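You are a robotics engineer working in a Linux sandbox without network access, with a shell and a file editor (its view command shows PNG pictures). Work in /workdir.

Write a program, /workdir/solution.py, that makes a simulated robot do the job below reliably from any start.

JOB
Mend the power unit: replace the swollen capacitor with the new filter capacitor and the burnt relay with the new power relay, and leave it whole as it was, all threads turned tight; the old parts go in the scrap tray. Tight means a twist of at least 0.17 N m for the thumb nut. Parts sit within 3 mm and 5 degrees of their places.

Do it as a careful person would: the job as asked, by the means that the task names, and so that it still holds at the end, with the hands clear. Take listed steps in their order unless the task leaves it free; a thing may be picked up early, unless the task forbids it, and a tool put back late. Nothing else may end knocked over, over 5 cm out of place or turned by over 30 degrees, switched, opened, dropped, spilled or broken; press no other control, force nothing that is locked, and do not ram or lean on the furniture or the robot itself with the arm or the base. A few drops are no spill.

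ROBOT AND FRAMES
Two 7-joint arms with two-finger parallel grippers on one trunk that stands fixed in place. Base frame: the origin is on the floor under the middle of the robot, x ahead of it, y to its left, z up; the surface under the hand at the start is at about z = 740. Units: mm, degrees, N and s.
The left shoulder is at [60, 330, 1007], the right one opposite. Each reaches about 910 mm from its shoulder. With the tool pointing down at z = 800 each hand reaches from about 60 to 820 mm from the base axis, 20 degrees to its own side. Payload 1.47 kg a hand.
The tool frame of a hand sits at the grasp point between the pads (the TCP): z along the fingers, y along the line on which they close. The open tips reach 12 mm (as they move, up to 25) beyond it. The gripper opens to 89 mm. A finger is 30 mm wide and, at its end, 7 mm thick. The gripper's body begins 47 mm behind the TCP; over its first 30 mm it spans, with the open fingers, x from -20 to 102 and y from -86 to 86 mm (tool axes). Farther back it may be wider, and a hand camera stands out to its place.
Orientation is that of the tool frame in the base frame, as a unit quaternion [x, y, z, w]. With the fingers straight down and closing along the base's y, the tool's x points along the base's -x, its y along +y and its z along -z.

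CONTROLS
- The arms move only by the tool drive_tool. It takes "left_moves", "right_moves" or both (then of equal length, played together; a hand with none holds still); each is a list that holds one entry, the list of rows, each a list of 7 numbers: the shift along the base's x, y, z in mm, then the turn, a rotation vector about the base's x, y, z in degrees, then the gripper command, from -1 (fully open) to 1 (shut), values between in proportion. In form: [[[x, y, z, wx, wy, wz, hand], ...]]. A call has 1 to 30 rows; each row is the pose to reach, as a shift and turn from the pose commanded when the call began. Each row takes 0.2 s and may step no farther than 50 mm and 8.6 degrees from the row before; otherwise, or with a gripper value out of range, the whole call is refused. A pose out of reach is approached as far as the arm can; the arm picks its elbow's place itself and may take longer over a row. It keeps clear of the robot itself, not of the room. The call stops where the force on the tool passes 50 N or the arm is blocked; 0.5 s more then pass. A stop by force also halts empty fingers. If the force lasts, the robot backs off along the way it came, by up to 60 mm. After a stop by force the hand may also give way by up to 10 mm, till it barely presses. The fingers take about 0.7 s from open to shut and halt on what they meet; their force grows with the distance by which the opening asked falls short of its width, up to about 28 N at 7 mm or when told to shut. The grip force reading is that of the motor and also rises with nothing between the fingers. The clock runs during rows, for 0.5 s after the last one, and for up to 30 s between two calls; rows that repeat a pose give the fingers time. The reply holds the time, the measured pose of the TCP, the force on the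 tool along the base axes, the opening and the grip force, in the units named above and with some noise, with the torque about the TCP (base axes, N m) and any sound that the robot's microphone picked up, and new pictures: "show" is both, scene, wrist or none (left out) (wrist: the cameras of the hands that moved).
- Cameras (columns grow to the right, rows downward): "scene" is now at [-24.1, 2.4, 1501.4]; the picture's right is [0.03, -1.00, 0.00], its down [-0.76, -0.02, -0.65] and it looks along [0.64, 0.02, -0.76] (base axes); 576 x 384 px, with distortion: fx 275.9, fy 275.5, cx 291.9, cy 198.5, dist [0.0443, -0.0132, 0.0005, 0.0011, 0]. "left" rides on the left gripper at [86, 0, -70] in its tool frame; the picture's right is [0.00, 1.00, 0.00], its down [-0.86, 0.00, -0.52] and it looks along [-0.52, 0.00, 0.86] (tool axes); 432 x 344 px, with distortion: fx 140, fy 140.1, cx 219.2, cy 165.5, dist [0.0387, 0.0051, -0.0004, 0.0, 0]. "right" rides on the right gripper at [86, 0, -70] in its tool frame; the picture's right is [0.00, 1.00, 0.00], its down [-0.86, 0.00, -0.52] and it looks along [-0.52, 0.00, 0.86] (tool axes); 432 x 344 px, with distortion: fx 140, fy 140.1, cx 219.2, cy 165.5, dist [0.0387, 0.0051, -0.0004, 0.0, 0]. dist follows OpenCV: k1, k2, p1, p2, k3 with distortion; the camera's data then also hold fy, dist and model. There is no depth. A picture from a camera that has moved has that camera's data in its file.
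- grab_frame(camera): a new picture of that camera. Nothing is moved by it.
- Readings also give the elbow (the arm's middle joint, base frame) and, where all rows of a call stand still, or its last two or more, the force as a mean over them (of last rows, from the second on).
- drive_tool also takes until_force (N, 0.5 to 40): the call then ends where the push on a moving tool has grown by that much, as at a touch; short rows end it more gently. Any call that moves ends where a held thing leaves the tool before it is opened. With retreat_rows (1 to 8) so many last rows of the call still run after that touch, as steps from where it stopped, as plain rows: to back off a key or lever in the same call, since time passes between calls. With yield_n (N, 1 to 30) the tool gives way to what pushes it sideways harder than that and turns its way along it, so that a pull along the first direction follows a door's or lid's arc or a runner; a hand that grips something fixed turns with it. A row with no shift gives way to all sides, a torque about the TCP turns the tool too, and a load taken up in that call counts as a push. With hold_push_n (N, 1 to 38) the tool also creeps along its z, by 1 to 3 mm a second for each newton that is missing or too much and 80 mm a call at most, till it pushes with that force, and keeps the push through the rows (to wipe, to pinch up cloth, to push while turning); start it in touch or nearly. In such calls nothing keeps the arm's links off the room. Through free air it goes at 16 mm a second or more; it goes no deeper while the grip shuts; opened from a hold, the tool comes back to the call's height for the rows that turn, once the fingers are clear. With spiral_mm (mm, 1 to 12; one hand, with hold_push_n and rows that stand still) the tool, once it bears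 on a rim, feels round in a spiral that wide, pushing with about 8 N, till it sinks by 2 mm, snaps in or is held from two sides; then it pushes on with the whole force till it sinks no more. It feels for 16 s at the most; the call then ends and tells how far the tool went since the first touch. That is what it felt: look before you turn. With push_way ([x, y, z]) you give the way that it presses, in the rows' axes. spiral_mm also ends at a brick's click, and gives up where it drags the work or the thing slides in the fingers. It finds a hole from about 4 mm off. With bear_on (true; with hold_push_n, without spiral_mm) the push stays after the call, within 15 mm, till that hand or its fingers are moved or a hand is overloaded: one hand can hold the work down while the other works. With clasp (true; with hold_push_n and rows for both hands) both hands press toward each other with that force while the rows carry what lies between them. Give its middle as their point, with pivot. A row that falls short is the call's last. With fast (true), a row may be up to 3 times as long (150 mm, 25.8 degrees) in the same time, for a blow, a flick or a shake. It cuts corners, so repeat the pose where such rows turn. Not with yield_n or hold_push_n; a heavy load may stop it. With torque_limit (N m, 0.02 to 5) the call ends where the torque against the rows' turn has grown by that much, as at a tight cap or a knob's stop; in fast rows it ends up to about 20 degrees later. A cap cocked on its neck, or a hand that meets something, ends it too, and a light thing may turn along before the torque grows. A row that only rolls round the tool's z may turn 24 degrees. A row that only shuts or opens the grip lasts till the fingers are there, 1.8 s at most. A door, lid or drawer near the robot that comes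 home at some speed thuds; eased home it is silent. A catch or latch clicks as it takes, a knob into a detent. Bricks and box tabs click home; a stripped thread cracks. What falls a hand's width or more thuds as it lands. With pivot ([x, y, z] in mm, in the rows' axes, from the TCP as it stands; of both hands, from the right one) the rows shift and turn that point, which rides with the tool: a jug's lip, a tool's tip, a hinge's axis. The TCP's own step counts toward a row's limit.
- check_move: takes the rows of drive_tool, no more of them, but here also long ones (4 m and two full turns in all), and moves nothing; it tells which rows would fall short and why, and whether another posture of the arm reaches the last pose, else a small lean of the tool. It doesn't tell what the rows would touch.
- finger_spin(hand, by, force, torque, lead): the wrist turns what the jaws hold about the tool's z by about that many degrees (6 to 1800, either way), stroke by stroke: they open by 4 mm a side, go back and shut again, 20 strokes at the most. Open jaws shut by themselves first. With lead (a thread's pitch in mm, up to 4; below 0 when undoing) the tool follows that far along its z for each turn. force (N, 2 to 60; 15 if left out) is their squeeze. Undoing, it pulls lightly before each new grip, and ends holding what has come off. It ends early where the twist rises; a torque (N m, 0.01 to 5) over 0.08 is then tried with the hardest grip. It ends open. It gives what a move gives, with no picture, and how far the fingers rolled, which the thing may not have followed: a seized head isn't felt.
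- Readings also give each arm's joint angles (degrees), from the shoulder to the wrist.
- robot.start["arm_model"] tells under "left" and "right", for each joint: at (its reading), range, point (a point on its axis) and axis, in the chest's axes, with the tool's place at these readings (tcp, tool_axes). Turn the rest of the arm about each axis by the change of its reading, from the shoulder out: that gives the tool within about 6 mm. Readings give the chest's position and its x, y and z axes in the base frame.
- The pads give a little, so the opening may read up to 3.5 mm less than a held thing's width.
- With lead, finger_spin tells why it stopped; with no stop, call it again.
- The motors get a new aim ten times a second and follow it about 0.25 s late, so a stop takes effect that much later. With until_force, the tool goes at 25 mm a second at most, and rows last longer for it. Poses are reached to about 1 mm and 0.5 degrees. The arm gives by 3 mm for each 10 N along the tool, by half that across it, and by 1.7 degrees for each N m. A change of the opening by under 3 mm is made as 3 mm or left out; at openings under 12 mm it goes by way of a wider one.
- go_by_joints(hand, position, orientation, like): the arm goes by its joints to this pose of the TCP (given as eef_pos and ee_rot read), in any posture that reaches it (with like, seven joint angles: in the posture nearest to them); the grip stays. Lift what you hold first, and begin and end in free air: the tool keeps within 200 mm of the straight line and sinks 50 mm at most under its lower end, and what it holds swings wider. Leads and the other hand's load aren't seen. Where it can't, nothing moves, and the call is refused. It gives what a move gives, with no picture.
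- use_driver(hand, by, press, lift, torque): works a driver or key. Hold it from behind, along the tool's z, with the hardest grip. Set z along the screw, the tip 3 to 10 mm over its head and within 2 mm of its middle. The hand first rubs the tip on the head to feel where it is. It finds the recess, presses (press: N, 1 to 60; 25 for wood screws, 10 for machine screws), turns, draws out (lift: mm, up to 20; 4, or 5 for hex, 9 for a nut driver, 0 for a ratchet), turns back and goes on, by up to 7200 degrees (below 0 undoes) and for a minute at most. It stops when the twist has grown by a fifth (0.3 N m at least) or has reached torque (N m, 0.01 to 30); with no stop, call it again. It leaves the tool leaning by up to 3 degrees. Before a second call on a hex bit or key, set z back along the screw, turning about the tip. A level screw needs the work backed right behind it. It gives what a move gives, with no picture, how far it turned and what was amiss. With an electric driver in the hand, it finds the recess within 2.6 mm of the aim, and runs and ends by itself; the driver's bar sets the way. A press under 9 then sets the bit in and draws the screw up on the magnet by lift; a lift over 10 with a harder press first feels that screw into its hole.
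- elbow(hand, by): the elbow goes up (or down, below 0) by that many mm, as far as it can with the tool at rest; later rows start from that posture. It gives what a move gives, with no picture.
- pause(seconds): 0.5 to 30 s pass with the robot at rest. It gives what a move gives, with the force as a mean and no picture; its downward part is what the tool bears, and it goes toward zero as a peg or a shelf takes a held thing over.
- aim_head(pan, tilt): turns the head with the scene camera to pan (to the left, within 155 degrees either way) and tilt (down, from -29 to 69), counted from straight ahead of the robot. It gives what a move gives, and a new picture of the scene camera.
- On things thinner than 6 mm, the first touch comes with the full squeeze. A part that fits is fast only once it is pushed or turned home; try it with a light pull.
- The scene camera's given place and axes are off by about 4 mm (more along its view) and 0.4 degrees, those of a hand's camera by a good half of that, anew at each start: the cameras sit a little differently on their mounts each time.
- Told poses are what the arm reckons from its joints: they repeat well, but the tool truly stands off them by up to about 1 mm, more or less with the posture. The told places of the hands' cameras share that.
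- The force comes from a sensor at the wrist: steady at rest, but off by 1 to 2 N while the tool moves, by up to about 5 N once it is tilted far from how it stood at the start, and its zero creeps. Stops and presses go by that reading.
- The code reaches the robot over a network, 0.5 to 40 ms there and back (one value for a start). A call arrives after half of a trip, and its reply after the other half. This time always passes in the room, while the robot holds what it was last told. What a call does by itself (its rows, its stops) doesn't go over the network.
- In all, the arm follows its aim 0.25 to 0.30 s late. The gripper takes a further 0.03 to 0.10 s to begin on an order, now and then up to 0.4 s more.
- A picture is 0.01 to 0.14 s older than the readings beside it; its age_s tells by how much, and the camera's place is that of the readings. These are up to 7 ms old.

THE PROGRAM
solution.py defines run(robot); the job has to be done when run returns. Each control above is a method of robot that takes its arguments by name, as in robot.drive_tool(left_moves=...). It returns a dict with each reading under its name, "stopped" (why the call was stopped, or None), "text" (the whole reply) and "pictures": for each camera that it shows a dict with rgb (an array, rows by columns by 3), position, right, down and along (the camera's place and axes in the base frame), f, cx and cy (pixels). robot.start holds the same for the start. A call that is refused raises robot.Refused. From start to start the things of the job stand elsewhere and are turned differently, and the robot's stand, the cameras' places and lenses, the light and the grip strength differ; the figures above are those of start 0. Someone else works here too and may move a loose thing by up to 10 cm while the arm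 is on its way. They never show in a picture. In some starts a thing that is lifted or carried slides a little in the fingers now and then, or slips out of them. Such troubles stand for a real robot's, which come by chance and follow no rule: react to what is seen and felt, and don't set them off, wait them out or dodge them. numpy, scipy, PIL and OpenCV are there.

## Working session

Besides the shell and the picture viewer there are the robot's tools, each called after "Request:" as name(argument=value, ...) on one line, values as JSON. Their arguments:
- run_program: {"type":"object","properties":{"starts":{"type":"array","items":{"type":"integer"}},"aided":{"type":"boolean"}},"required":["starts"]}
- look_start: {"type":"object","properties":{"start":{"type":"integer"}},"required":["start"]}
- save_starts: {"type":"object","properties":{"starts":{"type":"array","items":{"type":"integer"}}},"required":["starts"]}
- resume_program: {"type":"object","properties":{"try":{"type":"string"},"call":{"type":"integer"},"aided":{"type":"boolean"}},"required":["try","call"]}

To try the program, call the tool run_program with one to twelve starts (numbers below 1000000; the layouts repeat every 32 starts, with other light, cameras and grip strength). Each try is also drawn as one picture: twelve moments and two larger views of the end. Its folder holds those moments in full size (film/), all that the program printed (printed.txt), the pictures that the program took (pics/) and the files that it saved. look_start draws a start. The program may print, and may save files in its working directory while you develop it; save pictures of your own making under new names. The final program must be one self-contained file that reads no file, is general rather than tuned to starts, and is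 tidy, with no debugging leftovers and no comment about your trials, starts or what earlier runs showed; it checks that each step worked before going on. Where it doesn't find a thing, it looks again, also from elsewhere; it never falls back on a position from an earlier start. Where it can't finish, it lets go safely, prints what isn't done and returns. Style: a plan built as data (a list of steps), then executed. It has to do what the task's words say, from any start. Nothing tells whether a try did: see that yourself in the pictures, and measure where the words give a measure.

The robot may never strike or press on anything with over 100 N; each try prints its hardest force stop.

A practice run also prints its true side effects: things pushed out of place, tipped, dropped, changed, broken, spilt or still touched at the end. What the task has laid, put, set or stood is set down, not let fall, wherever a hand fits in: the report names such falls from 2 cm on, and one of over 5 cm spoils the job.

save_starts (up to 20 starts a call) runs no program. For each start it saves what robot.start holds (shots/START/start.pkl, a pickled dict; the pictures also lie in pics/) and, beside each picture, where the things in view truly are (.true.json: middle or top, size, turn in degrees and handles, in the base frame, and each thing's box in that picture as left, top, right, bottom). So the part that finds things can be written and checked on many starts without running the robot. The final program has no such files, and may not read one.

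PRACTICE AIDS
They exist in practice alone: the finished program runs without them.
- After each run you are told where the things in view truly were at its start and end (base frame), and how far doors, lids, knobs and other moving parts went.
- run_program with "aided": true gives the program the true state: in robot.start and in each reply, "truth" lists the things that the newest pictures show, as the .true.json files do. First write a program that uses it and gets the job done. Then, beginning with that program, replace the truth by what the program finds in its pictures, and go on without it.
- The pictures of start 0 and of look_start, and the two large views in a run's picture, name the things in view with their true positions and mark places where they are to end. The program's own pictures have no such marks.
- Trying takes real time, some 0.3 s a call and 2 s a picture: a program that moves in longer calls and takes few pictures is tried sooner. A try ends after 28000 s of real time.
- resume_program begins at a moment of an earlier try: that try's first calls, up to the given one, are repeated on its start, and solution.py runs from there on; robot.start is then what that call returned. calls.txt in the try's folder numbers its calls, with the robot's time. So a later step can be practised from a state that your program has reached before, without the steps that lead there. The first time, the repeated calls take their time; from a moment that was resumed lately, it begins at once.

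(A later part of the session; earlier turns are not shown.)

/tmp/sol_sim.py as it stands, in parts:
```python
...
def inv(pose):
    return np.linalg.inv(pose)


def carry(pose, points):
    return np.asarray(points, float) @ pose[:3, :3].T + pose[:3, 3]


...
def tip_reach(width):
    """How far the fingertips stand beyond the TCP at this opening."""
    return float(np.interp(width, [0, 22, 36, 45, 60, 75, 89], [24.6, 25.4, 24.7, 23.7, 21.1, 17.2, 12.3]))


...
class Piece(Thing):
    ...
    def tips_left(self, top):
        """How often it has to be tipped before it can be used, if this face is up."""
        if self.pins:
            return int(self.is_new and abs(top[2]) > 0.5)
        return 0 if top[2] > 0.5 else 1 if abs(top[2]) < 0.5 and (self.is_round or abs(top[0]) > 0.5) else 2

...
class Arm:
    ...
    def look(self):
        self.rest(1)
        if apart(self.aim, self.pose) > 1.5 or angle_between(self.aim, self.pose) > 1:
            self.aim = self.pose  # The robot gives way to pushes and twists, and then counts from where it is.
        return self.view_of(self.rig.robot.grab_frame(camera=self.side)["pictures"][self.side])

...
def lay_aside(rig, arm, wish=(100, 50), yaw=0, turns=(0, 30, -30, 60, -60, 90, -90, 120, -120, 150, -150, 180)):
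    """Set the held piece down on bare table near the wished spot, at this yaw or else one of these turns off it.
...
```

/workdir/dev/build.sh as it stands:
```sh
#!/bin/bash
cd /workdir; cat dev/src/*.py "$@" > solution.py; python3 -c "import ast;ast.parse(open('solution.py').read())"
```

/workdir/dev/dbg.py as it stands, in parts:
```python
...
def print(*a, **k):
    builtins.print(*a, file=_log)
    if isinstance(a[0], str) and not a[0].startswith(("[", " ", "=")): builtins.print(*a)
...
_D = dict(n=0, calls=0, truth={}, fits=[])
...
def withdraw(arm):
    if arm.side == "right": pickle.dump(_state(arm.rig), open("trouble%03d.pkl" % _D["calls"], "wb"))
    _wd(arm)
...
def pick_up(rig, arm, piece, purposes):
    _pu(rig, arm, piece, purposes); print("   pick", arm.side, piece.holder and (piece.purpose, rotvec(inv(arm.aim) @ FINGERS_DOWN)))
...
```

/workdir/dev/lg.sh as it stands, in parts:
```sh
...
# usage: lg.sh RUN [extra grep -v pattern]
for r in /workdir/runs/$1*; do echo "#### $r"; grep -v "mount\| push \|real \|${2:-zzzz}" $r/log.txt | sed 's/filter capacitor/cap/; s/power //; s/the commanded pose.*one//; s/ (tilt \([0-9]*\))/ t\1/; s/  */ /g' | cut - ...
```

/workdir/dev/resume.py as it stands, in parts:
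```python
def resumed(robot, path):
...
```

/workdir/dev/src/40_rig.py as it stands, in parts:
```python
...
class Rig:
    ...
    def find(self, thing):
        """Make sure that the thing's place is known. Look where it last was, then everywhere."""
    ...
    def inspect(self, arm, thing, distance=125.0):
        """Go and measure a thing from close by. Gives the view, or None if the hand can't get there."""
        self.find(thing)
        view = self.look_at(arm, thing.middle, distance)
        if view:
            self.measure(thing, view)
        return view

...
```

```bash
cd /workdir; cat dev/resume.py | head -40; grep "== screw" runs/065_start438/log.txt runs/066_start446/log.txt; cat > dev/x7.py <<'E'

def _run(robot):
    rig = resumed(robot, "066_start446/step10.pkl")
    nut = rig.pieces["thumb nut"]; nut.fell = True
    normal = nut.tips_left
    _sd = set_down
    def sd(rig, arm, pose):
        print("   grip before", carry(nut.grip, (0, 0, 8.5)), "tip %.1f" % tip_reach(22)); _sd(rig, arm, pose)
    globals()["set_down"] = sd
    for cycle in range(4):
        nut.tips_left = (lambda top: normal(-np.asarray(top))) if cycle % 2 == 0 else normal
        for k in range(6):
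            try:
                rig.find(nut); rig.inspect(rig.left, nut)
                if not nut.tips_left(nut.top): break
                pick_up(rig, rig.left, nut, ("tip", "move"))
                if nut.holder:
                    rig.left.look(); print("   truth in hand", [(carry(inv(rig.left.pose), t["centre"]), t["tilt"]) for t in [_D["truth"].get("thumb nut")] if t], "model", carry(nut.grip, (0, 0, 6.5)))
                    lay_aside(rig, rig.left, (130, 50), 0)
            except Slipped as t:
                print("trouble", t); withdraw(rig.left)
E
dev/build.sh dev/dbg.py dev/resume.py dev/x7.py
```

```text
def resumed(robot, path):
    st = pickle.load(open("/workdir/runs/" + path, "rb"))
    if "full" in st: st = st["full"]
    _D.update(start=st["start"], calls=st["calls"], n=st["n"])
    class Stub: start = st["start"]
    g = Rig(Stub); g.robot, g.reply = robot, st["reply"]
    g.table = st['table']; g.scrap = st['scrap']; g.taken = [Box(*b) for b in st['taken']]
    for t in g.things:
        t.seen, t.fitted, h, t.grip = st['things'][t.name]
        t.__dict__.update(st.get("more", {}).get(t.name, dict(purpose="use")))
        if h: t.holder = getattr(g, h); t.holder.held = t
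    for a in (g.left, g.right): a.aim, a.command, a.mounts = st['arms'][a.side]
    for raw in st["overview"] or []:
        v = View(*raw).without_hand(); v.raw = raw; g.overview.append(v)
    return g
def truth(rig, name, what=""):
    t = [t for t in rig.reply.get("truth", []) if t["name"] == name]
    print("   T", _t(rig), what, t and (t[0]["centre"], t[0]["yaw"], t[0]["tilt"]), "L", rig.left.force, rig.left.width, "R", rig.right.force, rig.right.width)
def go_on(robot, path, first, last=None):
    g = resumed(robot, path)
    global Rig
    PLAN_ALL = list(PLAN)
    for step in PLAN_ALL[first:last]:
        try: carry_out(g, step)
        except Failed as trouble:
            print(f"Can't {step.what}: {trouble}."); break
def roll_of(rig, part, what=""):
    t = [t for t in rig.reply.get("truth", []) if t["name"] == part.name]
    if not t: return print("   no truth", what)
    t = t[0]; P = part.pose; rs = np.arange(-40, 40, .2); h = np.array([heading(-(P @ turn(z=r))[:3, 1]) for r in rs]); k = np.abs(wrap(h - t["yaw"])).argmin()
    print("   R", _t(rig), what, "roll %.1f" % rs[k], "tilt %.1f/%d" % (np.degrees(np.arccos(np.clip(P[2, 2], -1, 1))), t["tilt"]), (t["centre"] - carry(P, (0, 0, (part.length - part.pins) / 2))) @ P[:3, :3], "g", P[2, :3], "w", part.holder.width)
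runs/065_start438/log.txt:== screw the thumb nut tight [308 610s]
runs/066_start446/log.txt:== screw the thumb nut tight [305 635s]
```

```bash
cd /workdir; tail -5 dev/resume.py; grep -n "_run\|^def run" dev/dbg.py dev/resume.py
```

```text
def roll_of(rig, part, what=""):
    t = [t for t in rig.reply.get("truth", []) if t["name"] == part.name]
    if not t: return print("   no truth", what)
    t = t[0]; P = part.pose; rs = np.arange(-40, 40, .2); h = np.array([heading(-(P @ turn(z=r))[:3, 1]) for r in rs]); k = np.abs(wrap(h - t["yaw"])).argmin()
    print("   R", _t(rig), what, "roll %.1f" % rs[k], "tilt %.1f/%d" % (np.degrees(np.arccos(np.clip(P[2, 2], -1, 1))), t["tilt"]), (t["centre"] - carry(P, (0, 0, (part.length - part.pins) / 2))) @ P[:3, :3], "g", P[2, :3], "w", part.holder.width)
dev/dbg.py:141:_run = run
dev/dbg.py:142:def run(robot):
dev/dbg.py:144:    try: _run(robot)
```

Request:
resume_program(try="066_start446", call=305, aided=true)

```text
start 446: the program ran to its end; ended at 1022 s after 285 calls; force stops 0; side effects: none; picture: runs/067_start446/film.png
truly, at the start (base frame, mm): vented guard middle [665.0, 32.0, 795.0], turned -90.0 degrees; filter capacitor middle [549.0, 178.0, 755.0], turned 14.0 degrees; power relay middle [783.0, 205.0, 753.0], turned 54.0 degrees; thumb nut middle [665.0, 32.0, 829.0], turned -90.0 degrees; burnt relay middle [634.0, 32.0, 788.0], turned -90.0 degrees; psu scrap top [657.0, -138.0, 744.0], turned -21.0 degrees; spares holder middle [596.0, 262.0, 747.0], turned -96.0 degrees
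truly, at the end (base frame, mm): vented guard middle [664.0, 31.0, 795.0], turned -91.0 degrees; filter capacitor middle [694.0, 31.0, 791.0], turned -91.0 degrees; power relay middle [632.0, 32.0, 788.0], turned -91.0 degrees; thumb nut middle [507.0, 78.0, 746.0], turned 41.0 degrees; swollen capacitor middle [682.0, -154.0, 759.0], turned -115.0 degrees; burnt relay middle [643.0, -131.0, 761.0], turned -119.0 degrees; psu scrap top [657.0, -138.0, 744.0], turned -21.0 degrees; power unit middle [664.0, 79.0, 785.0], turned -91.0 degrees; spares holder middle [596.0, 262.0, 747.0], turned -96.0 degrees; scrap tray middle [657.0, -138.0, 751.0], turned -21.0 degrees; microfibre cloth middle [623.0, -512.0, 853.0], its own corners [[530.0, -414.0, 853.0], [524.0, -600.0, 853.0], [710.0, -607.0, 853.0], [716.0, -421.0, 853.0]], 100% lying open; leaflet middle [959.0, 100.0, 873.0], turned -101.0 degrees
trouble the thumb nut slipped out of the left hand
```

```bash
cd /workdir; grep -v "mount\|traced\|carried" runs/067_start446/log.txt | sed 's/the commanded pose.*one//; s/thumb //g; s/  */ /g; s/ yaw [-0-9.]* / /g; s/\[[0-9., ]*\] [0-9.]*s$//' | awk '/spot/{last=$0; next} {if(last)print last; last=""; print}' | cut -c1-130
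```

```text
 rebase [ 0.2 -0.1 -1.9] 0.2
[334 675s] v32 spot nut at [524.4 -24.9 746.8] tilt 0 ERR [0.4 0.1 0.8] (tilt 0) 
[338 682s] shut left 21.5 grip 27.8 [-0.8 -2.4 2.1]
 pick left ('tip', array([11.4, 33.5, 36.3]))
 truth in hand [(array([ 6.5, 0.4, 22.6]), 0)] model [ 6.7 0. 23. ]
 grip before [ 5.6 -0. 21.4] tip 25.4
 feel set_down short 22.0
[358 712s] v35 spot nut at [522.3 107.9 751.6] tilt 90 ERR [ 0.3 -0.1 0.6] (tilt 90) 
[362 718s] shut left 21.8 grip 28.4 [-0.1 -0.1 0.3]
 pick left ('move', array([ -0.3, 1.2, -29. ]))
 truth in hand [(array([ 0.3, -0. , 16.1]), 90)] model [-0.1 0. 16.1]
 grip before [ 1.9 0. 16.1] tip 25.4
 feel set_down short 16.7
[381 743s] v38 spot nut at [527. 95.9 751.1] tilt 90 ERR [ 0. -0.1 0.1] (tilt 90) 
[385 749s] shut left 21.8 grip 27.7 [2. 0.3 0.8]
 pick left ('tip', array([27.7, 28.3, 85.8]))
 truth in hand [(array([ 0.1, -0.2, 23.1]), 90)] model [ 0.2 0. 22. ]
 grip before [-1.5 -0. 23.1] tip 25.4
 feel set_down short 21.4
[419 790s] v44 spot nut at [524.5 93.8 747. ] tilt 177 
[423 796s] shut left 21.8 grip 27.8 [ 0.2 -1.8 2.4]
 pick left ('tip', array([ 3. , 32.9, 4.3]))
 truth in hand [(array([ 7.3, -0.2, 23.2]), 180)] model [ 7.4 0. 22. ]
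 grip before [ 8.6 -0. 23.7] tip 25.4
 feel set_down short 23.1
[447 822s] v47 spot nut at [524. 65.9 750.9] tilt 89 ERR [ 0. -0.1 -0.1] (tilt 90) 
[451 829s] shut left 21.5 grip 28.0 [ 0.9 -0.4 0.5]
 pick left ('tip', array([27.1, 26.3, 88.9]))
 truth in hand [(array([ 0.9, -0.4, 22.2]), 90)] model [ 0.2 0. 21.8]
 grip before [ 1.8 0. 20.7] tip 25.4
 feel set_down short 21.3
[485 880s] v53 spot nut at [526.1 94.6 746.7] tilt 0 ERR [ 1.1 -0.4 0.7] (tilt 0) 
[489 886s] shut left 22.6 grip 27.5 [-0.5 -3.5 2.4]
 pick left ('tip', array([-2.4, 37.5, -9.6]))
 truth in hand [(array([ 6.7, -0.4, 23.3]), 0)] model [ 7.3 0. 22.5]
 grip before [ 6.1 0. 20.9] tip 25.4
 feel set_down short 22.7
[508 917s] v56 spot nut at [524.6 -68.6 751.6] tilt 90 ERR [0.6 0.4 0.6] (tilt 90) 
[512 924s] shut left 21.5 grip 28.0 [-0.2 -0.1 -0.1]
 pick left ('move', array([ -0.2, 0.8, -29.1]))
 truth in hand [(array([-0.5, -0.3, 16.7]), 90)] model [-0.1 0. 16. ]
 grip before [ 1.9 -0. 16. ] tip 25.4
 feel set_down short 16.9
[528 943s] v59 spot nut at [524.7 94. 751. ] tilt 90 ERR [-0.3 -0. -0. ] (tilt 90) 
[532 949s] shut left 21.5 grip 28.1 [ 0.2 0.2 -0.2]
 pick left ('move', array([ 0. , -0.2, -2.5]))
 truth in hand [(array([ 0.6, -0.2, 15.6]), 90)] model [ 0.1 0. 15.8]
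 grip before [ 2.1 -0. 15.8] tip 25.4
 feel set_down short 16.1
[548 964s] v62 spot nut at [525.4 93.6 751. ] tilt 89 ERR [ 0.4 -0.4 -0. ] (tilt 90) 
[552 970s] shut left 21.5 grip 27.7 [ 0.1 -0.3 0.1]
[553 971s] drive_tool {} stopped in row 3 (left hand): the held thing left the tool; z 790.6 w 0.0
trouble the nut slipped out of the left hand
[571 992s] v66 spot nut at [507.1 92.6 746. ] tilt 180 ERR [ 1.1 0.6 -0. ] (tilt 180) 
[575 999s] shut left 22.6 grip 28.4 [-1.2 -3.2 1.6]
 pick left ('tip', array([-1.2, 34.1, -3.8]))
 truth in hand [(array([ 7.2, -0. , 22.8]), 180)] model [ 7.1 0. 22.6]
 grip before [ 8.2 0. 24.3] tip 25.4
 feel set_down short 22.1
```

```bash
cd /workdir; dev/build.sh; wc solution.py; python3 -m pyflakes solution.py 2>&1 | head; grep -n -i -E "dbg|debug|truth|open\(|pickle|trial|start [0-9]" solution.py | head -20; sed -n 1,80p solution.py
```

```text
  2192  14048 110500 solution.py
python3.13: No module named pyflakes
1063:    def open(self, width=OPEN):
1479:            arm.open()
1510:                    arm.open()
1583:        arm.open(min(arm.width + 16, OPEN))
1623:        arm.open(opening)
1684:    arm.open(piece.width + 16)
1728:    arm.open()
1730:    arm.open(piece.width + 20)
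1792:            return right.open(part.width + 22)
1853:    left.open(part.width + 22)
1916:        self.arm.open(self.piece.width + 16)
1989:    arm.open(nut.width + 16)
2002:    arm.open(nut.width + 16)
2120:        arm.open(nut.width + 10)
2171:                arm.open(arm.width + 16)
"""Mend the power unit: swap its capacitor and its relay, then close it up again.

The left hand takes the thumb nut and the guard off and puts them back. The right hand pulls the old parts,
sets them in the tray and plugs in the new ones. These lie on their sides, so the left hand lifts each one by
its pin end and offers it to the right hand, which takes it by the head.

Things are found by fitting their shapes to the pictures of the hand cameras, anew before each step.
The steps are listed in PLAN, at the end.

Lengths are in mm, angles in degrees, forces in N; poses are 4 x 4 matrices.
"""
import copy
import itertools
from collections import namedtuple

import cv2
import numpy as np
from scipy.spatial.distance import cdist
from scipy.spatial.transform import Rotation as Rot

TABLE = 740.0


class Failed(Exception):
    """A step that can't be finished."""


class Slipped(Exception):
    """An attempt that went wrong in a way that a fresh attempt may mend."""


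# ---------------------------------------------------------------- poses

def shift(x=0.0, y=0.0, z=0.0):
    pose = np.eye(4)
    pose[:3, 3] = x, y, z
    return pose


def turn(x=0.0, y=0.0, z=0.0):
    pose = np.eye(4)
    pose[:3, :3] = cv2.Rodrigues(np.radians([x, y, z]))[0]
    return pose


def inv(pose):
    return np.linalg.inv(pose)


def carry(pose, points):
    return np.asarray(points, float) @ pose[:3, :3].T + pose[:3, 3]


def rotvec(pose):
    return Rot.from_matrix(pose[:3, :3]).as_rotvec(degrees=True)


def heading(vector):
    return float(np.degrees(np.arctan2(vector[1], vector[0])))


def wrap(angle, period=360.0):
    return (angle + period / 2) % period - period / 2


def unit_vector(vector):
    vector = np.asarray(vector, float)
    return vector / np.maximum(np.linalg.norm(vector, axis=-1, keepdims=True), 1e-9)


def flat(x, y, z=TABLE, yaw=0.0):
    """The pose of a level thing."""
    return shift(x, y, z) @ turn(z=yaw)


FINGERS_DOWN = turn(y=180)


def over(x, y, z, yaw=0.0):
    """A tool pose with the fingers down; at yaw 0 the camera is on the robot's side."""
```

```bash
cd /workdir; cat dev/src/90_plan.py; cat dev/brief.sh
```

```text
# ---------------------------------------------------------------- the steps of the job

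def survey(rig):
    """Find the table, then the unit and all that stands round it."""
    arms = (rig.left, rig.right)
    if not rig.table:
        rig.table = find_table([arm.view_of(rig.robot.start["pictures"][arm.side]) for arm in arms])
    for nudge in (shift(z=-40), shift(x=60), shift(x=-120)):
        if not rig.table:
            rig.right.go(nudge @ rig.right.aim)
            rig.table = find_table([arm.look() for arm in arms])
    if not rig.table:
        raise Failed("the table is nowhere to be seen")
    needed = [thing for thing in rig.things if not thing.fitted]
    for views in rig.overviews():
        for thing in needed:
            if thing.pose is None and (thing is rig.unit or rig.unit.pose is not None):
                rig.spot(thing, views)
        if all(thing.pose is not None for thing in needed if thing is not rig.poster):
            return
    raise Failed("not to be seen: " + ", ".join(thing.name for thing in needed if thing.pose is None))


def take_off(rig, arm, piece):
    """Take the nut or the guard off the unit, and stand it on the table."""
    rig.find(piece)
    if piece.holder or distance_to(rig.unit.boxes(), corners(piece.boxes()[0])).min() < 15:
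        fetch(rig, arm, piece)
        wish, turns = ((95, -45), (0, 180)) if piece.is_round else ((85, -150), (0, -45, -90, 45))
        lay_aside(rig, arm, wish, turns=turns)


def pull(rig, arm, part):
    """Pull an old part from its socket."""
    if part.fitted:
        take_out(rig, arm, part)


def tray_has_gained(rig, arm):
    """Look into the tray, and tell whether it holds more scrap, which is neither red nor white, than before."""
    view, points = rig.inspect(arm, rig.tray, 150), grid((-60, 61), (-45, 46), 18, 3)
    if not view:
        raise Slipped("the scrap tray is out of reach")
    pixels = view.pixels(carry(rig.tray.pose, points))
    red, green, _ = np.moveaxis(view.read(view.rgb, pixels), -1, 0)
    dull = (red < np.minimum(1.45 * green + 0.02, 0.8)) & (view.read(view.clear, pixels) > 0.5)
    scrap = points[cv2.morphologyEx(dull.astype(np.uint8), cv2.MORPH_OPEN, np.ones((3, 3))) > 0]
    if len(scrap) < len(rig.scrap) + 40:
        return False
    rig.scrap = scrap
    return True


def spot_in_tray(rig, arm):
    """The pose in which the held part would rest in the tray, as far from other scrap as the hand has room."""
    part, tray, boxes = arm.held, rig.tray.pose, rig.room() + rig.obstacles(floor=-5)
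    spots = grid((-36, 37), (-18, 19), 0, 9).reshape(-1, 3)
    room = np.linalg.norm(spots[:, None, :2] - rig.scrap[:, :2], axis=-1)
    room = np.sort(np.c_[room, np.full((len(spots), 4), 45)], 1)[:, 3]
    along = wrap(heading(tray[:3, 0]) - heading(-arm.pose[:3, 0]), 180)
    for spot in spots[np.argsort(0.2 * np.linalg.norm(spots, axis=1) - room)]:
        for yaw in (along, wrap(along + 90, 180)):
            pose = part.resting(*carry(tray, spot)[:2], TABLE + TRAY_FLOOR, yaw)
            way = [raised(pose, up) @ inv(part.grip) for up in (70, 2)]
            if arm.hand_gap(way, boxes, part.width + 16) > 0 and arm.reaches(*way):
                return pose
    raise Slipped("there is no free spot in the scrap tray")


def discard(rig, arm, part):
    """Set an old part down on a free spot in the tray."""
    if part.pose is None and tray_has_gained(rig, arm):
        return
    fetch(rig, arm, part)
    approach(rig, arm, rig.tray, lambda: spot_in_tray(rig, arm) @ inv(part.grip), 30)
    set_down(rig, arm, spot_in_tray(rig, arm))
    part.seen = None
    if not tray_has_gained(rig, arm):
        raise Slipped(f"the {part.name} isn't in the scrap tray")


def renew(rig, arm, part):
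    """Plug a new part into its socket."""
    fetch(rig, arm.other, part)
    if part.holder is not arm:
        hand_over(rig, part)
    plug(rig, part)


def put_back(rig, arm, guard):
    """Put the guard back over the parts."""
    fetch(rig, arm, guard)
    cover(rig, guard)


def screw_on(rig, arm, nut):
    """Start the nut on its stud and turn it tight."""
    fetch(rig, arm, nut)
    nut.grip = nut.grip @ turn(z=heading(nut.grip[1, :3]) - 90)
    thread_on_stud(Seating(rig, nut), 2.2)
    centred = nut.pose @ nut.head_grasp()
    nut.holder, nut.fitted, arm.held = None, True, None
    if np.linalg.norm((centred - arm.pose)[:2, 3]) > 2:
        arm.open(nut.width + 10)
        arm.go(centred, step=5)
    tighten(arm, nut)
    arm.go(at_height(arm.aim, HOVER), step=15)


def stand_clear(rig):
    for arm in (rig.right, rig.left):
        rig.park(arm)


# The steps after a vital one can't be taken unless it has worked.
Step = namedtuple("Step", "what action hand piece vital", defaults=[None, None, True])
PLAN = [
    Step("find the unit, the tray and the new parts", survey),
    Step("take the thumb nut off", take_off, "left", "thumb nut"),
    Step("take the guard off", take_off, "left", "guard"),
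    Step("pull the swollen capacitor", pull, "right", "swollen capacitor"),
    Step("put the swollen capacitor in the scrap tray", discard, "right", "swollen capacitor", vital=False),
    Step("plug in the filter capacitor", renew, "right", "filter capacitor"),
    Step("pull the burnt relay", pull, "right", "burnt relay"),
    Step("put the burnt relay in the scrap tray", discard, "right", "burnt relay", vital=False),
    Step("plug in the power relay", renew, "right", "power relay"),
    Step("put the guard back", put_back, "left", "guard"),
    Step("screw the thumb nut tight", screw_on, "left", "thumb nut"),
    Step("take the hands clear", stand_clear),
]
ATTEMPTS = 10


def carry_out(rig, step):
    """Do a step. Each attempt goes on from what the one before has left."""
    arguments = (getattr(rig, step.hand), rig.pieces[step.piece]) if step.piece else ()
    rig.left.barred, rig.right.barred = [], []
    for _ in range(ATTEMPTS):
        try:
            return step.action(rig, *arguments)
        except Slipped as trouble:
            print(f"{step.what}: {trouble}")
            for arm in (rig.right, rig.left):
                withdraw(arm)
    raise Failed(f"{ATTEMPTS} attempts went wrong")


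def let_go_safely(rig):
    """Set down whatever the hands hold, on a free spot or else right where they are, and take them away."""
    for arm, last_resort in itertools.product((rig.right, rig.left), (False, False, True)):
        try:
            withdraw(arm)
            if arm.held and last_resort:
                arm.feel(at_height(arm.aim, TABLE), force=3)
                arm.open(arm.width + 16)
                withdraw(arm)
            elif arm.held:
                lay_aside(rig, arm)
            rig.park(arm)
        except (Slipped, Failed) as trouble:
            print(f"clearing the {arm.side} hand: {trouble}")


def run(robot):
    rig, undone = Rig(robot), list(PLAN)
    for step in PLAN:
        try:
            carry_out(rig, step)
            undone.remove(step)
        except Failed as trouble:
            print(f"Can't {step.what}: {trouble}.")
            if rig.table:
                let_go_safely(rig)
            if step.vital:
                break
    print("Not done: " + "; ".join(step.what for step in undone) if undone else "The power unit is mended.")
#!/bin/bash
# one line per notable event
for r in /workdir/runs/$1*; do echo "#### ${r##*/} $(grep -c . $r/log.txt) | keyF $(grep -c 'key False' $r/log.txt) touches $(grep -c ' touch ' $r/log.txt) spots $(grep -c ' spot ' $r/log.txt) minscore $(grep ' spot ' $r/log.txt | grep -v poster | sed 's/.*\[\([0-9.]*\)[],].*/\1/' | sort -n | head -2 | tr '\n' ' ') | $(grep -o 'pick [a-z]* (.[a-z]*' $r/log.txt | sed "s/pick //; s/ ('/:/" | tr '\n' ' ')"
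grep "REFUSED\|Trace\|Error\| none \|drive_tool\|go_by\|^[A-Za-z]" $r/log.txt | grep -v "'pop'\|'snap'\|is mended" | cut -c1-170; done
```

```bash
cd /workdir; cp -r dev/src dev/src_v13; cp solution.py dev/final_v13.py
```

```text
(no output)
```

Request:
run_program(starts=[463,464,465,466,467,468,469,470,471,472,473,474], aided=false)

```text
start 463: the program ran to its end; ended at 813 s after 360 calls; force stops 0; side effects: none; picture: runs/068_start463/film.png
truly, at the start (base frame, mm): vented guard middle [665.0, 32.0, 795.0], turned -90.0 degrees; filter capacitor middle [537.0, 242.0, 755.0], turned 115.0 degrees; power relay middle [746.0, 214.0, 755.0], turned -50.0 degrees; thumb nut middle [665.0, 32.0, 829.0], turned -90.0 degrees; burnt relay middle [634.0, 32.0, 788.0], turned -90.0 degrees; psu scrap top [675.0, -131.0, 744.0], turned -32.0 degrees; power unit middle [665.0, 80.0, 785.0], turned -90.0 degrees
truly, at the end (base frame, mm): vented guard middle [663.0, 30.0, 795.0], turned -91.0 degrees; power relay middle [632.0, 32.0, 788.0], turned -91.0 degrees; thumb nut middle [662.0, 31.0, 829.0], turned -114.0 degrees; swollen capacitor middle [697.0, -143.0, 759.0], turned -122.0 degrees; burnt relay middle [659.0, -99.0, 757.0], turned -93.0 degrees; psu scrap top [676.0, -131.0, 744.0], turned -32.0 degrees; microfibre cloth middle [623.0, -512.0, 853.0], its own corners [[530.0, -414.0, 853.0], [524.0, -600.0, 853.0], [710.0, -607.0, 853.0], [716.0, -421.0, 853.0]], 100% lying open; power unit middle [663.0, 79.0, 785.0], turned -91.0 degrees; scrap tray middle [676.0, -131.0, 751.0], turned -32.0 degrees; spares holder middle [752.0, 269.0, 747.0], turned -84.0 degrees
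The power unit is mended.

start 464: the program ran to its end; ended at 862 s after 383 calls; force stops 0; side effects: none; picture: runs/068_start464/film.png
truly, at the start (base frame, mm): vented guard middle [665.0, 32.0, 795.0], turned -90.0 degrees; filter capacitor middle [526.0, 148.0, 755.0], turned -153.0 degrees; power relay middle [626.0, 234.0, 756.0], turned -82.0 degrees; thumb nut middle [665.0, 32.0, 829.0], turned -90.0 degrees; psu scrap top [577.0, -110.0, 744.0], turned 16.0 degrees; scrap tray middle [577.0, -110.0, 751.0], turned 16.0 degrees; power unit middle [665.0, 80.0, 785.0], turned -90.0 degrees; spares holder middle [675.0, 287.0, 747.0], turned -82.0 degrees; microfibre cloth middle [623.0, -512.0, 853.0], its own corners [[530.0, -414.0, 853.0], [524.0, -600.0, 853.0], [710.0, -607.0, 853.0], [716.0, -421.0, 853.0]], 100% lying open
truly, at the end (base frame, mm): vented guard middle [662.0, 30.0, 795.0], turned -91.0 degrees; power relay middle [631.0, 31.0, 788.0], turned -91.0 degrees; thumb nut middle [662.0, 30.0, 829.0], turned -122.0 degrees; swollen capacitor middle [609.0, -134.0, 759.0], turned 107.0 degrees; burnt relay middle [551.0, -142.0, 763.0], turned -78.0 degrees; psu scrap top [578.0, -110.0, 744.0], turned 17.0 degrees; microfibre cloth middle [623.0, -512.0, 853.0], its own corners [[530.0, -414.0, 853.0], [524.0, -600.0, 853.0], [710.0, -607.0, 853.0], [716.0, -421.0, 853.0]], 100% lying open; scrap tray middle [578.0, -110.0, 751.0], turned 17.0 degrees; spares holder middle [675.0, 287.0, 747.0], turned -82.0 degrees; power unit middle [663.0, 78.0, 785.0], turned -91.0 degrees
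take the guard off: the guard slipped out of the left hand
The power unit is mended.

start 465: the program ran to its end; ended at 835 s after 361 calls; force stops 0; side effects: none; picture: runs/068_start465/film.png
truly, at the start (base frame, mm): vented guard middle [615.0, 82.0, 795.0], turned -90.0 degrees; filter capacitor middle [487.0, 102.0, 755.0], turned -160.0 degrees; power relay middle [737.0, 202.0, 753.0], turned -106.0 degrees; thumb nut middle [615.0, 82.0, 829.0], turned -90.0 degrees; burnt relay middle [584.0, 82.0, 788.0], turned -90.0 degrees; psu scrap top [631.0, -105.0, 744.0], turned -7.0 degrees; power unit middle [615.0, 130.0, 785.0], turned -90.0 degrees; scrap tray middle [631.0, -105.0, 751.0], turned -7.0 degrees; microfibre cloth middle [573.0, -462.0, 853.0], its own corners [[480.0, -364.0, 853.0], [474.0, -550.0, 853.0], [660.0, -557.0, 853.0], [666.0, -371.0, 853.0]], 100% lying open; spares holder middle [667.0, 340.0, 747.0], turned -101.0 degrees
truly, at the end (base frame, mm): vented guard middle [612.0, 80.0, 795.0], turned -91.0 degrees; power relay middle [581.0, 81.0, 788.0], turned -91.0 degrees; thumb nut middle [612.0, 81.0, 829.0], turned 52.0 degrees; swollen capacitor middle [664.0, -97.0, 759.0], turned -102.0 degrees; burnt relay middle [612.0, -111.0, 757.0], turned -82.0 degrees; psu scrap top [632.0, -105.0, 744.0], turned -7.0 degrees; microfibre cloth middle [573.0, -462.0, 853.0], its own corners [[480.0, -364.0, 853.0], [474.0, -550.0, 853.0], [660.0, -557.0, 853.0], [666.0, -371.0, 853.0]], 100% lying open; power unit middle [613.0, 129.0, 785.0], turned -91.0 degrees; scrap tray middle [632.0, -105.0, 751.0], turned -7.0 degrees; spares holder middle [667.0, 340.0, 747.0], turned -101.0 degrees
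The power unit is mended.

start 466: the program ran to its end; ended at 877 s after 381 calls; force stops 0; side effects: none; picture: runs/068_start466/film.png
truly, at the start (base frame, mm): vented guard middle [615.0, 32.0, 795.0], turned -90.0 degrees; filter capacitor middle [609.0, 268.0, 755.0], turned -92.0 degrees; power relay middle [756.0, 254.0, 753.0], turned 59.0 degrees; thumb nut middle [615.0, 32.0, 829.0], turned -90.0 degrees; burnt relay middle [584.0, 32.0, 788.0], turned -90.0 degrees; psu scrap top [614.0, -141.0, 744.0], turned 21.0 degrees; spares holder middle [533.0, 238.0, 747.0], turned -85.0 degrees; scrap tray middle [614.0, -141.0, 751.0], turned 21.0 degrees; power unit middle [615.0, 80.0, 785.0], turned -90.0 degrees; microfibre cloth middle [573.0, -512.0, 853.0], its own corners [[480.0, -415.0, 853.0], [474.0, -600.0, 853.0], [660.0, -607.0, 853.0], [666.0, -422.0, 853.0]], 100% lying open
truly, at the end (base frame, mm): vented guard middle [613.0, 31.0, 795.0], turned -91.0 degrees; power relay middle [581.0, 31.0, 788.0], turned -91.0 degrees; thumb nut middle [613.0, 31.0, 829.0], turned -120.0 degrees; swollen capacitor middle [637.0, -128.0, 759.0], turned -63.0 degrees; burnt relay middle [583.0, -161.0, 763.0], turned -76.0 degrees; psu scrap top [615.0, -141.0, 744.0], turned 21.0 degrees; spares holder middle [533.0, 240.0, 747.0], turned -82.0 degrees; microfibre cloth middle [573.0, -512.0, 853.0], its own corners [[480.0, -415.0, 853.0], [474.0, -600.0, 853.0], [660.0, -607.0, 853.0], [666.0, -422.0, 853.0]], 100% lying open; power unit middle [613.0, 79.0, 785.0], turned -91.0 degrees; scrap tray middle [615.0, -141.0, 751.0], turned 21.0 degrees
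The power unit is mended.

start 467: the program ran to its end; ended at 857 s after 394 calls; force stops 0; side effects: none; picture: runs/068_start467/film.png
truly, at the start (base frame, mm): vented guard middle [615.0, 82.0, 795.0], turned -90.0 degrees; filter capacitor middle [483.0, 162.0, 755.0], turned 15.0 degrees; power relay middle [479.0, 73.0, 753.0], turned -54.0 degrees; thumb nut middle [615.0, 82.0, 829.0], turned -90.0 degrees; burnt relay middle [584.0, 82.0, 788.0], turned -90.0 degrees; psu scrap top [543.0, -73.0, 744.0], turned 30.0 degrees; power unit middle [615.0, 130.0, 785.0], turned -90.0 degrees; scrap tray middle [543.0, -73.0, 751.0], turned 30.0 degrees; spares holder middle [673.0, 331.0, 747.0], turned -101.0 degrees
truly, at the end (base frame, mm): vented guard middle [612.0, 80.0, 795.0], turned -91.0 degrees; power relay middle [582.0, 81.0, 788.0], turned -91.0 degrees; thumb nut middle [613.0, 81.0, 829.0], turned 52.0 degrees; swollen capacitor middle [582.0, -87.0, 759.0], turned 120.0 degrees; burnt relay middle [513.0, -93.0, 763.0], turned -54.0 degrees; psu scrap top [544.0, -73.0, 744.0], turned 30.0 degrees; microfibre cloth middle [573.0, -462.0, 853.0], its own corners [[480.0, -365.0, 853.0], [474.0, -550.0, 853.0], [660.0, -557.0, 853.0], [666.0, -372.0, 853.0]], 100% lying open; scrap tray middle [544.0, -73.0, 751.0], turned 30.0 degrees; power unit middle [614.0, 129.0, 785.0], turned -91.0 degrees; spares holder middle [673.0, 331.0, 747.0], turned -101.0 degrees
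The power unit is mended.

start 468: the program ran to its end; ended at 821 s after 364 calls; force stops 0; side effects: none; picture: runs/068_start468/film.png
truly, at the start (base frame, mm): vented guard middle [615.0, 82.0, 795.0], turned -90.0 degrees; filter capacitor middle [498.0, 284.0, 755.0], turned -60.0 degrees; power relay middle [656.0, 314.0, 753.0], turned -39.0 degrees; thumb nut middle [615.0, 82.0, 829.0], turned -90.0 degrees; swollen capacitor middle [646.0, 82.0, 791.0], turned -90.0 degrees; burnt relay middle [584.0, 82.0, 788.0], turned -90.0 degrees; psu scrap top [574.0, -127.0, 744.0], turned 7.0 degrees; scrap tray middle [574.0, -127.0, 751.0], turned 7.0 degrees; power unit middle [615.0, 130.0, 785.0], turned -90.0 degrees; spares holder middle [527.0, 345.0, 747.0], turned -108.0 degrees; microfibre cloth middle [573.0, -462.0, 853.0], its own corners [[480.0, -365.0, 853.0], [474.0, -550.0, 853.0], [660.0, -557.0, 853.0], [666.0, -372.0, 853.0]], 100% lying open
truly, at the end (base frame, mm): vented guard middle [613.0, 80.0, 795.0], turned -91.0 degrees; power relay middle [582.0, 81.0, 788.0], turned -91.0 degrees; thumb nut middle [613.0, 81.0, 829.0], turned 62.0 degrees; swollen capacitor middle [599.0, -122.0, 759.0], turned -83.0 degrees; burnt relay middle [539.0, -141.0, 763.0], turned -83.0 degrees; psu scrap top [575.0, -127.0, 744.0], turned 7.0 degrees; spares holder middle [533.0, 337.0, 747.0], turned -108.0 degrees; microfibre cloth middle [573.0, -462.0, 853.0], its own corners [[480.0, -365.0, 853.0], [474.0, -550.0, 853.0], [660.0, -557.0, 853.0], [666.0, -372.0, 853.0]], 100% lying open; scrap tray middle [575.0, -127.0, 751.0], turned 7.0 degrees; power unit middle [614.0, 129.0, 785.0], turned -91.0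 degrees
The power unit is mended.

start 469: the program ran to its end; ended at 929 s after 438 calls; force stops 0; side effects: none; picture: runs/068_start469/film.png
truly, at the start (base frame, mm): vented guard middle [615.0, 132.0, 795.0], turned -90.0 degrees; filter capacitor middle [722.0, 151.0, 755.0], turned 62.0 degrees; power relay middle [695.0, 351.0, 753.0], turned 91.0 degrees; thumb nut middle [615.0, 132.0, 829.0], turned -90.0 degrees; burnt relay middle [584.0, 132.0, 788.0], turned -90.0 degrees; psu scrap top [637.0, -10.0, 744.0], turned 23.0 degrees; scrap tray middle [637.0, -10.0, 751.0], turned 23.0 degrees; spares holder middle [533.0, 391.0, 747.0], turned -56.0 degrees; power unit middle [615.0, 180.0, 785.0], turned -90.0 degrees; microfibre cloth middle [573.0, -412.0, 853.0], its own corners [[480.0, -315.0, 853.0], [474.0, -500.0, 853.0], [660.0, -507.0, 853.0], [666.0, -322.0, 853.0]], 100% lying open
truly, at the end (base frame, mm): vented guard middle [613.0, 131.0, 795.0], turned -91.0 degrees; power relay middle [582.0, 131.0, 788.0], turned -91.0 degrees; thumb nut middle [613.0, 130.0, 829.0], turned 28.0 degrees; swollen capacitor middle [660.0, 0.0, 759.0], turned -68.0 degrees; burnt relay middle [612.0, -41.0, 763.0], turned -67.0 degrees; psu scrap top [637.0, -10.0, 744.0], turned 23.0 degrees; spares holder middle [533.0, 391.0, 747.0], turned -56.0 degrees; microfibre cloth middle [573.0, -412.0, 853.0], its own corners [[480.0, -315.0, 853.0], [474.0, -500.0, 853.0], [660.0, -507.0, 853.0], [666.0, -322.0, 853.0]], 100% lying open; power unit middle [613.0, 178.0, 785.0], turned -91.0 degrees; scrap tray middle [637.0, -10.0, 751.0], turned 23.0 degrees
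put the guard back: the guard won't go down over its pegs
The power unit is mended.

start 470: the program ran to its end; ended at 902 s after 404 calls; force stops 0; side effects: none; picture: runs/068_start470/film.png
truly, at the start (base frame, mm): vented guard middle [665.0, 82.0, 795.0], turned -90.0 degrees; filter capacitor middle [755.0, 330.0, 755.0], turned 81.0 degrees; power relay middle [480.0, 213.0, 753.0], turned 73.0 degrees; thumb nut middle [665.0, 82.0, 829.0], turned -90.0 degrees; burnt relay middle [634.0, 82.0, 788.0], turned -90.0 degrees; psu scrap top [722.0, -66.0, 744.0], turned -6.0 degrees; scrap tray middle [722.0, -66.0, 751.0], turned -6.0 degrees; spares holder middle [649.0, 368.0, 747.0], turned -88.0 degrees; power unit middle [665.0, 130.0, 785.0], turned -90.0 degrees; microfibre cloth middle [623.0, -462.0, 853.0], its own corners [[530.0, -365.0, 853.0], [524.0, -550.0, 853.0], [710.0, -557.0, 853.0], [716.0, -372.0, 853.0]], 100% lying open
truly, at the end (base frame, mm): vented guard middle [666.0, 82.0, 795.0], turned -90.0 degrees; power relay middle [634.0, 82.0, 788.0], turned -90.0 degrees; thumb nut middle [665.0, 82.0, 829.0], turned -127.0 degrees; swollen capacitor middle [750.0, -66.0, 759.0], turned -95.0 degrees; burnt relay middle [693.0, -80.0, 763.0], turned -95.0 degrees; psu scrap top [722.0, -66.0, 744.0], turned -6.0 degrees; microfibre cloth middle [623.0, -462.0, 853.0], its own corners [[530.0, -365.0, 853.0], [524.0, -550.0, 853.0], [710.0, -557.0, 853.0], [716.0, -372.0, 853.0]], 100% lying open; spares holder middle [649.0, 368.0, 747.0], turned -88.0 degrees; power unit middle [665.0, 130.0, 785.0], turned -90.0 degrees
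plug in the filter capacitor: the filter capacitor slipped out of the left hand
The power unit is mended.

start 471: the program ran to its end; ended at 786 s after 348 calls; force stops 0; side effects: none; picture: runs/068_start471/film.png
truly, at the start (base frame, mm): vented guard middle [615.0, 82.0, 795.0], turned -90.0 degrees; filter capacitor middle [561.0, 395.0, 755.0], turned 117.0 degrees; power relay middle [594.0, 270.0, 753.0], turned -5.0 degrees; thumb nut middle [615.0, 82.0, 829.0], turned -90.0 degrees; swollen capacitor middle [646.0, 82.0, 791.0], turned -90.0 degrees; burnt relay middle [584.0, 82.0, 788.0], turned -90.0 degrees; psu scrap top [664.0, -127.0, 744.0], turned -18.0 degrees; spares holder middle [671.0, 367.0, 747.0], turned -97.0 degrees; power unit middle [615.0, 130.0, 785.0], turned -90.0 degrees; scrap tray middle [664.0, -127.0, 751.0], turned -18.0 degrees; microfibre cloth middle [573.0, -462.0, 853.0], its own corners [[480.0, -365.0, 853.0], [474.0, -550.0, 853.0], [660.0, -557.0, 853.0], [666.0, -372.0, 853.0]], 100% lying open; leaflet middle [898.0, 223.0, 873.0], turned -103.0 degrees
truly, at the end (base frame, mm): vented guard middle [614.0, 81.0, 795.0], turned -91.0 degrees; power relay middle [583.0, 82.0, 789.0], turned -91.0 degrees; thumb nut middle [613.0, 81.0, 829.0], turned 59.0 degrees; swollen capacitor middle [640.0, -117.0, 759.0], turned -107.0 degrees; burnt relay middle [691.0, -134.0, 763.0], turned -108.0 degrees; psu scrap top [665.0, -126.0, 744.0], turned -18.0 degrees; microfibre cloth middle [573.0, -462.0, 853.0], its own corners [[480.0, -365.0, 853.0], [474.0, -550.0, 853.0], [660.0, -557.0, 853.0], [666.0, -372.0, 853.0]], 100% lying open; power unit middle [614.0, 129.0,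 785.0], turned -91.0 degrees; spares holder middle [671.0, 367.0, 747.0], turned -97.0 degrees; scrap tray middle [665.0, -126.0, 751.0], turned -18.0 degrees
truly, parts that move: socket clamp turns from 0 (shut) to 105 (open) degrees: -0 at the start, -0 to -0 on the way, -0 at the end
The power unit is mended.

start 472: the program ran to its end; ended at 889 s after 392 calls; force stops 0; side effects: none; picture: runs/068_start472/film.png
truly, at the start (base frame, mm): vented guard middle [665.0, 32.0, 795.0], turned -90.0 degrees; filter capacitor middle [696.0, 203.0, 755.0], turned 112.0 degrees; power relay middle [502.0, 147.0, 753.0], turned -106.0 degrees; thumb nut middle [665.0, 32.0, 829.0], turned -90.0 degrees; burnt relay middle [634.0, 32.0, 788.0], turned -90.0 degrees; psu scrap top [649.0, -137.0, 744.0], turned -13.0 degrees; scrap tray middle [649.0, -137.0, 751.0], turned -13.0 degrees; power unit middle [665.0, 80.0, 785.0], turned -90.0 degrees; spares holder middle [644.0, 312.0, 747.0], turned -118.0 degrees
truly, at the end (base frame, mm): vented guard middle [661.0, 30.0, 795.0], turned -92.0 degrees; power relay middle [630.0, 31.0, 789.0], turned -92.0 degrees; thumb nut middle [661.0, 30.0, 829.0], turned -113.0 degrees; swollen capacitor middle [673.0, -142.0, 759.0], turned -103.0 degrees; burnt relay middle [611.0, -147.0, 763.0], turned -103.0 degrees; psu scrap top [649.0, -137.0, 744.0], turned -13.0 degrees; microfibre cloth middle [623.0, -512.0, 853.0], its own corners [[530.0, -415.0, 853.0], [524.0, -600.0, 853.0], [710.0, -607.0, 853.0], [716.0, -422.0, 853.0]], 100% lying open; spares holder middle [644.0, 312.0, 747.0], turned -118.0 degrees; scrap tray middle [649.0, -137.0, 751.0], turned -13.0 degrees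; power unit middle [662.0, 78.0, 785.0], turned -92.0 degrees
The power unit is mended.

start 473: the program ran to its end; ended at 889 s after 378 calls; force stops 0; side effects: none; picture: runs/068_start473/film.png
truly, at the start (base frame, mm): vented guard middle [665.0, 32.0, 795.0], turned -90.0 degrees; filter capacitor middle [546.0, 287.0, 755.0], turned -155.0 degrees; power relay middle [818.0, 235.0, 753.0], turned 27.0 degrees; thumb nut middle [665.0, 32.0, 829.0], turned -90.0 degrees; burnt relay middle [634.0, 32.0, 788.0], turned -90.0 degrees; psu scrap top [643.0, -137.0, 744.0], turned -36.0 degrees; scrap tray middle [643.0, -137.0, 751.0], turned -36.0 degrees; spares holder middle [655.0, 275.0, 747.0], turned -90.0 degrees; power unit middle [665.0, 80.0, 785.0], turned -90.0 degrees
truly, at the end (base frame, mm): vented guard middle [660.0, 29.0, 795.0], turned -92.0 degrees; filter capacitor middle [692.0, 28.0, 791.0], turned -92.0 degrees; power relay middle [630.0, 30.0, 789.0], turned -92.0 degrees; thumb nut middle [661.0, 30.0, 829.0], turned -123.0 degrees; swollen capacitor middle [664.0, -153.0, 759.0], turned -126.0 degrees; burnt relay middle [625.0, -99.0, 763.0], turned -126.0 degrees; psu scrap top [644.0, -137.0, 744.0], turned -36.0 degrees; microfibre cloth middle [623.0, -512.0, 853.0], its own corners [[530.0, -415.0, 853.0], [524.0, -600.0, 853.0], [710.0, -607.0, 853.0], [716.0, -422.0, 853.0]], 100% lying open; spares holder middle [655.0, 275.0, 747.0], turned -90.0 degrees; scrap tray middle [644.0, -137.0, 751.0], turned -36.0 degrees; power unit middle [662.0, 78.0, 785.0], turned -92.0 degrees
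The power unit is mended.

start 474: the program ran to its end; ended at 879 s after 412 calls; force stops 0; side effects: none; picture: runs/068_start474/film.png
truly, at the start (base frame, mm): vented guard middle [615.0, 82.0, 795.0], turned -90.0 degrees; filter capacitor middle [650.0, 255.0, 755.0], turned 119.0 degrees; power relay middle [796.0, 308.0, 753.0], turned 149.0 degrees; thumb nut middle [615.0, 82.0, 829.0], turned -90.0 degrees; burnt relay middle [584.0, 82.0, 788.0], turned -90.0 degrees; psu scrap top [643.0, -83.0, 744.0], turned 12.0 degrees; spares holder middle [559.0, 345.0, 747.0], turned -82.0 degrees; power unit middle [615.0, 130.0, 785.0], turned -90.0 degrees; scrap tray middle [643.0, -83.0, 751.0], turned 12.0 degrees
truly, at the end (base frame, mm): vented guard middle [612.0, 80.0, 795.0], turned -91.0 degrees; power relay middle [581.0, 81.0, 788.0], turned -91.0 degrees; thumb nut middle [612.0, 80.0, 829.0], turned 70.0 degrees; swollen capacitor middle [665.0, -74.0, 759.0], turned -72.0 degrees; burnt relay middle [615.0, -110.0, 763.0], turned -79.0 degrees; psu scrap top [644.0, -83.0, 744.0], turned 12.0 degrees; spares holder middle [559.0, 345.0, 747.0], turned -82.0 degrees; microfibre cloth middle [573.0, -462.0, 853.0], its own corners [[480.0, -365.0, 853.0], [474.0, -550.0, 853.0], [660.0, -557.0, 853.0], [666.0, -372.0, 853.0]], 100% lying open; power unit middle [613.0, 128.0, 785.0], turned -91.0 degrees; scrap tray middle [644.0, -83.0, 751.0], turned 12.0 degrees
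put the guard back: the guard slipped out of the left hand
screw the thumb nut tight: the left hand missed the thumb nut
The power unit is mended.
```

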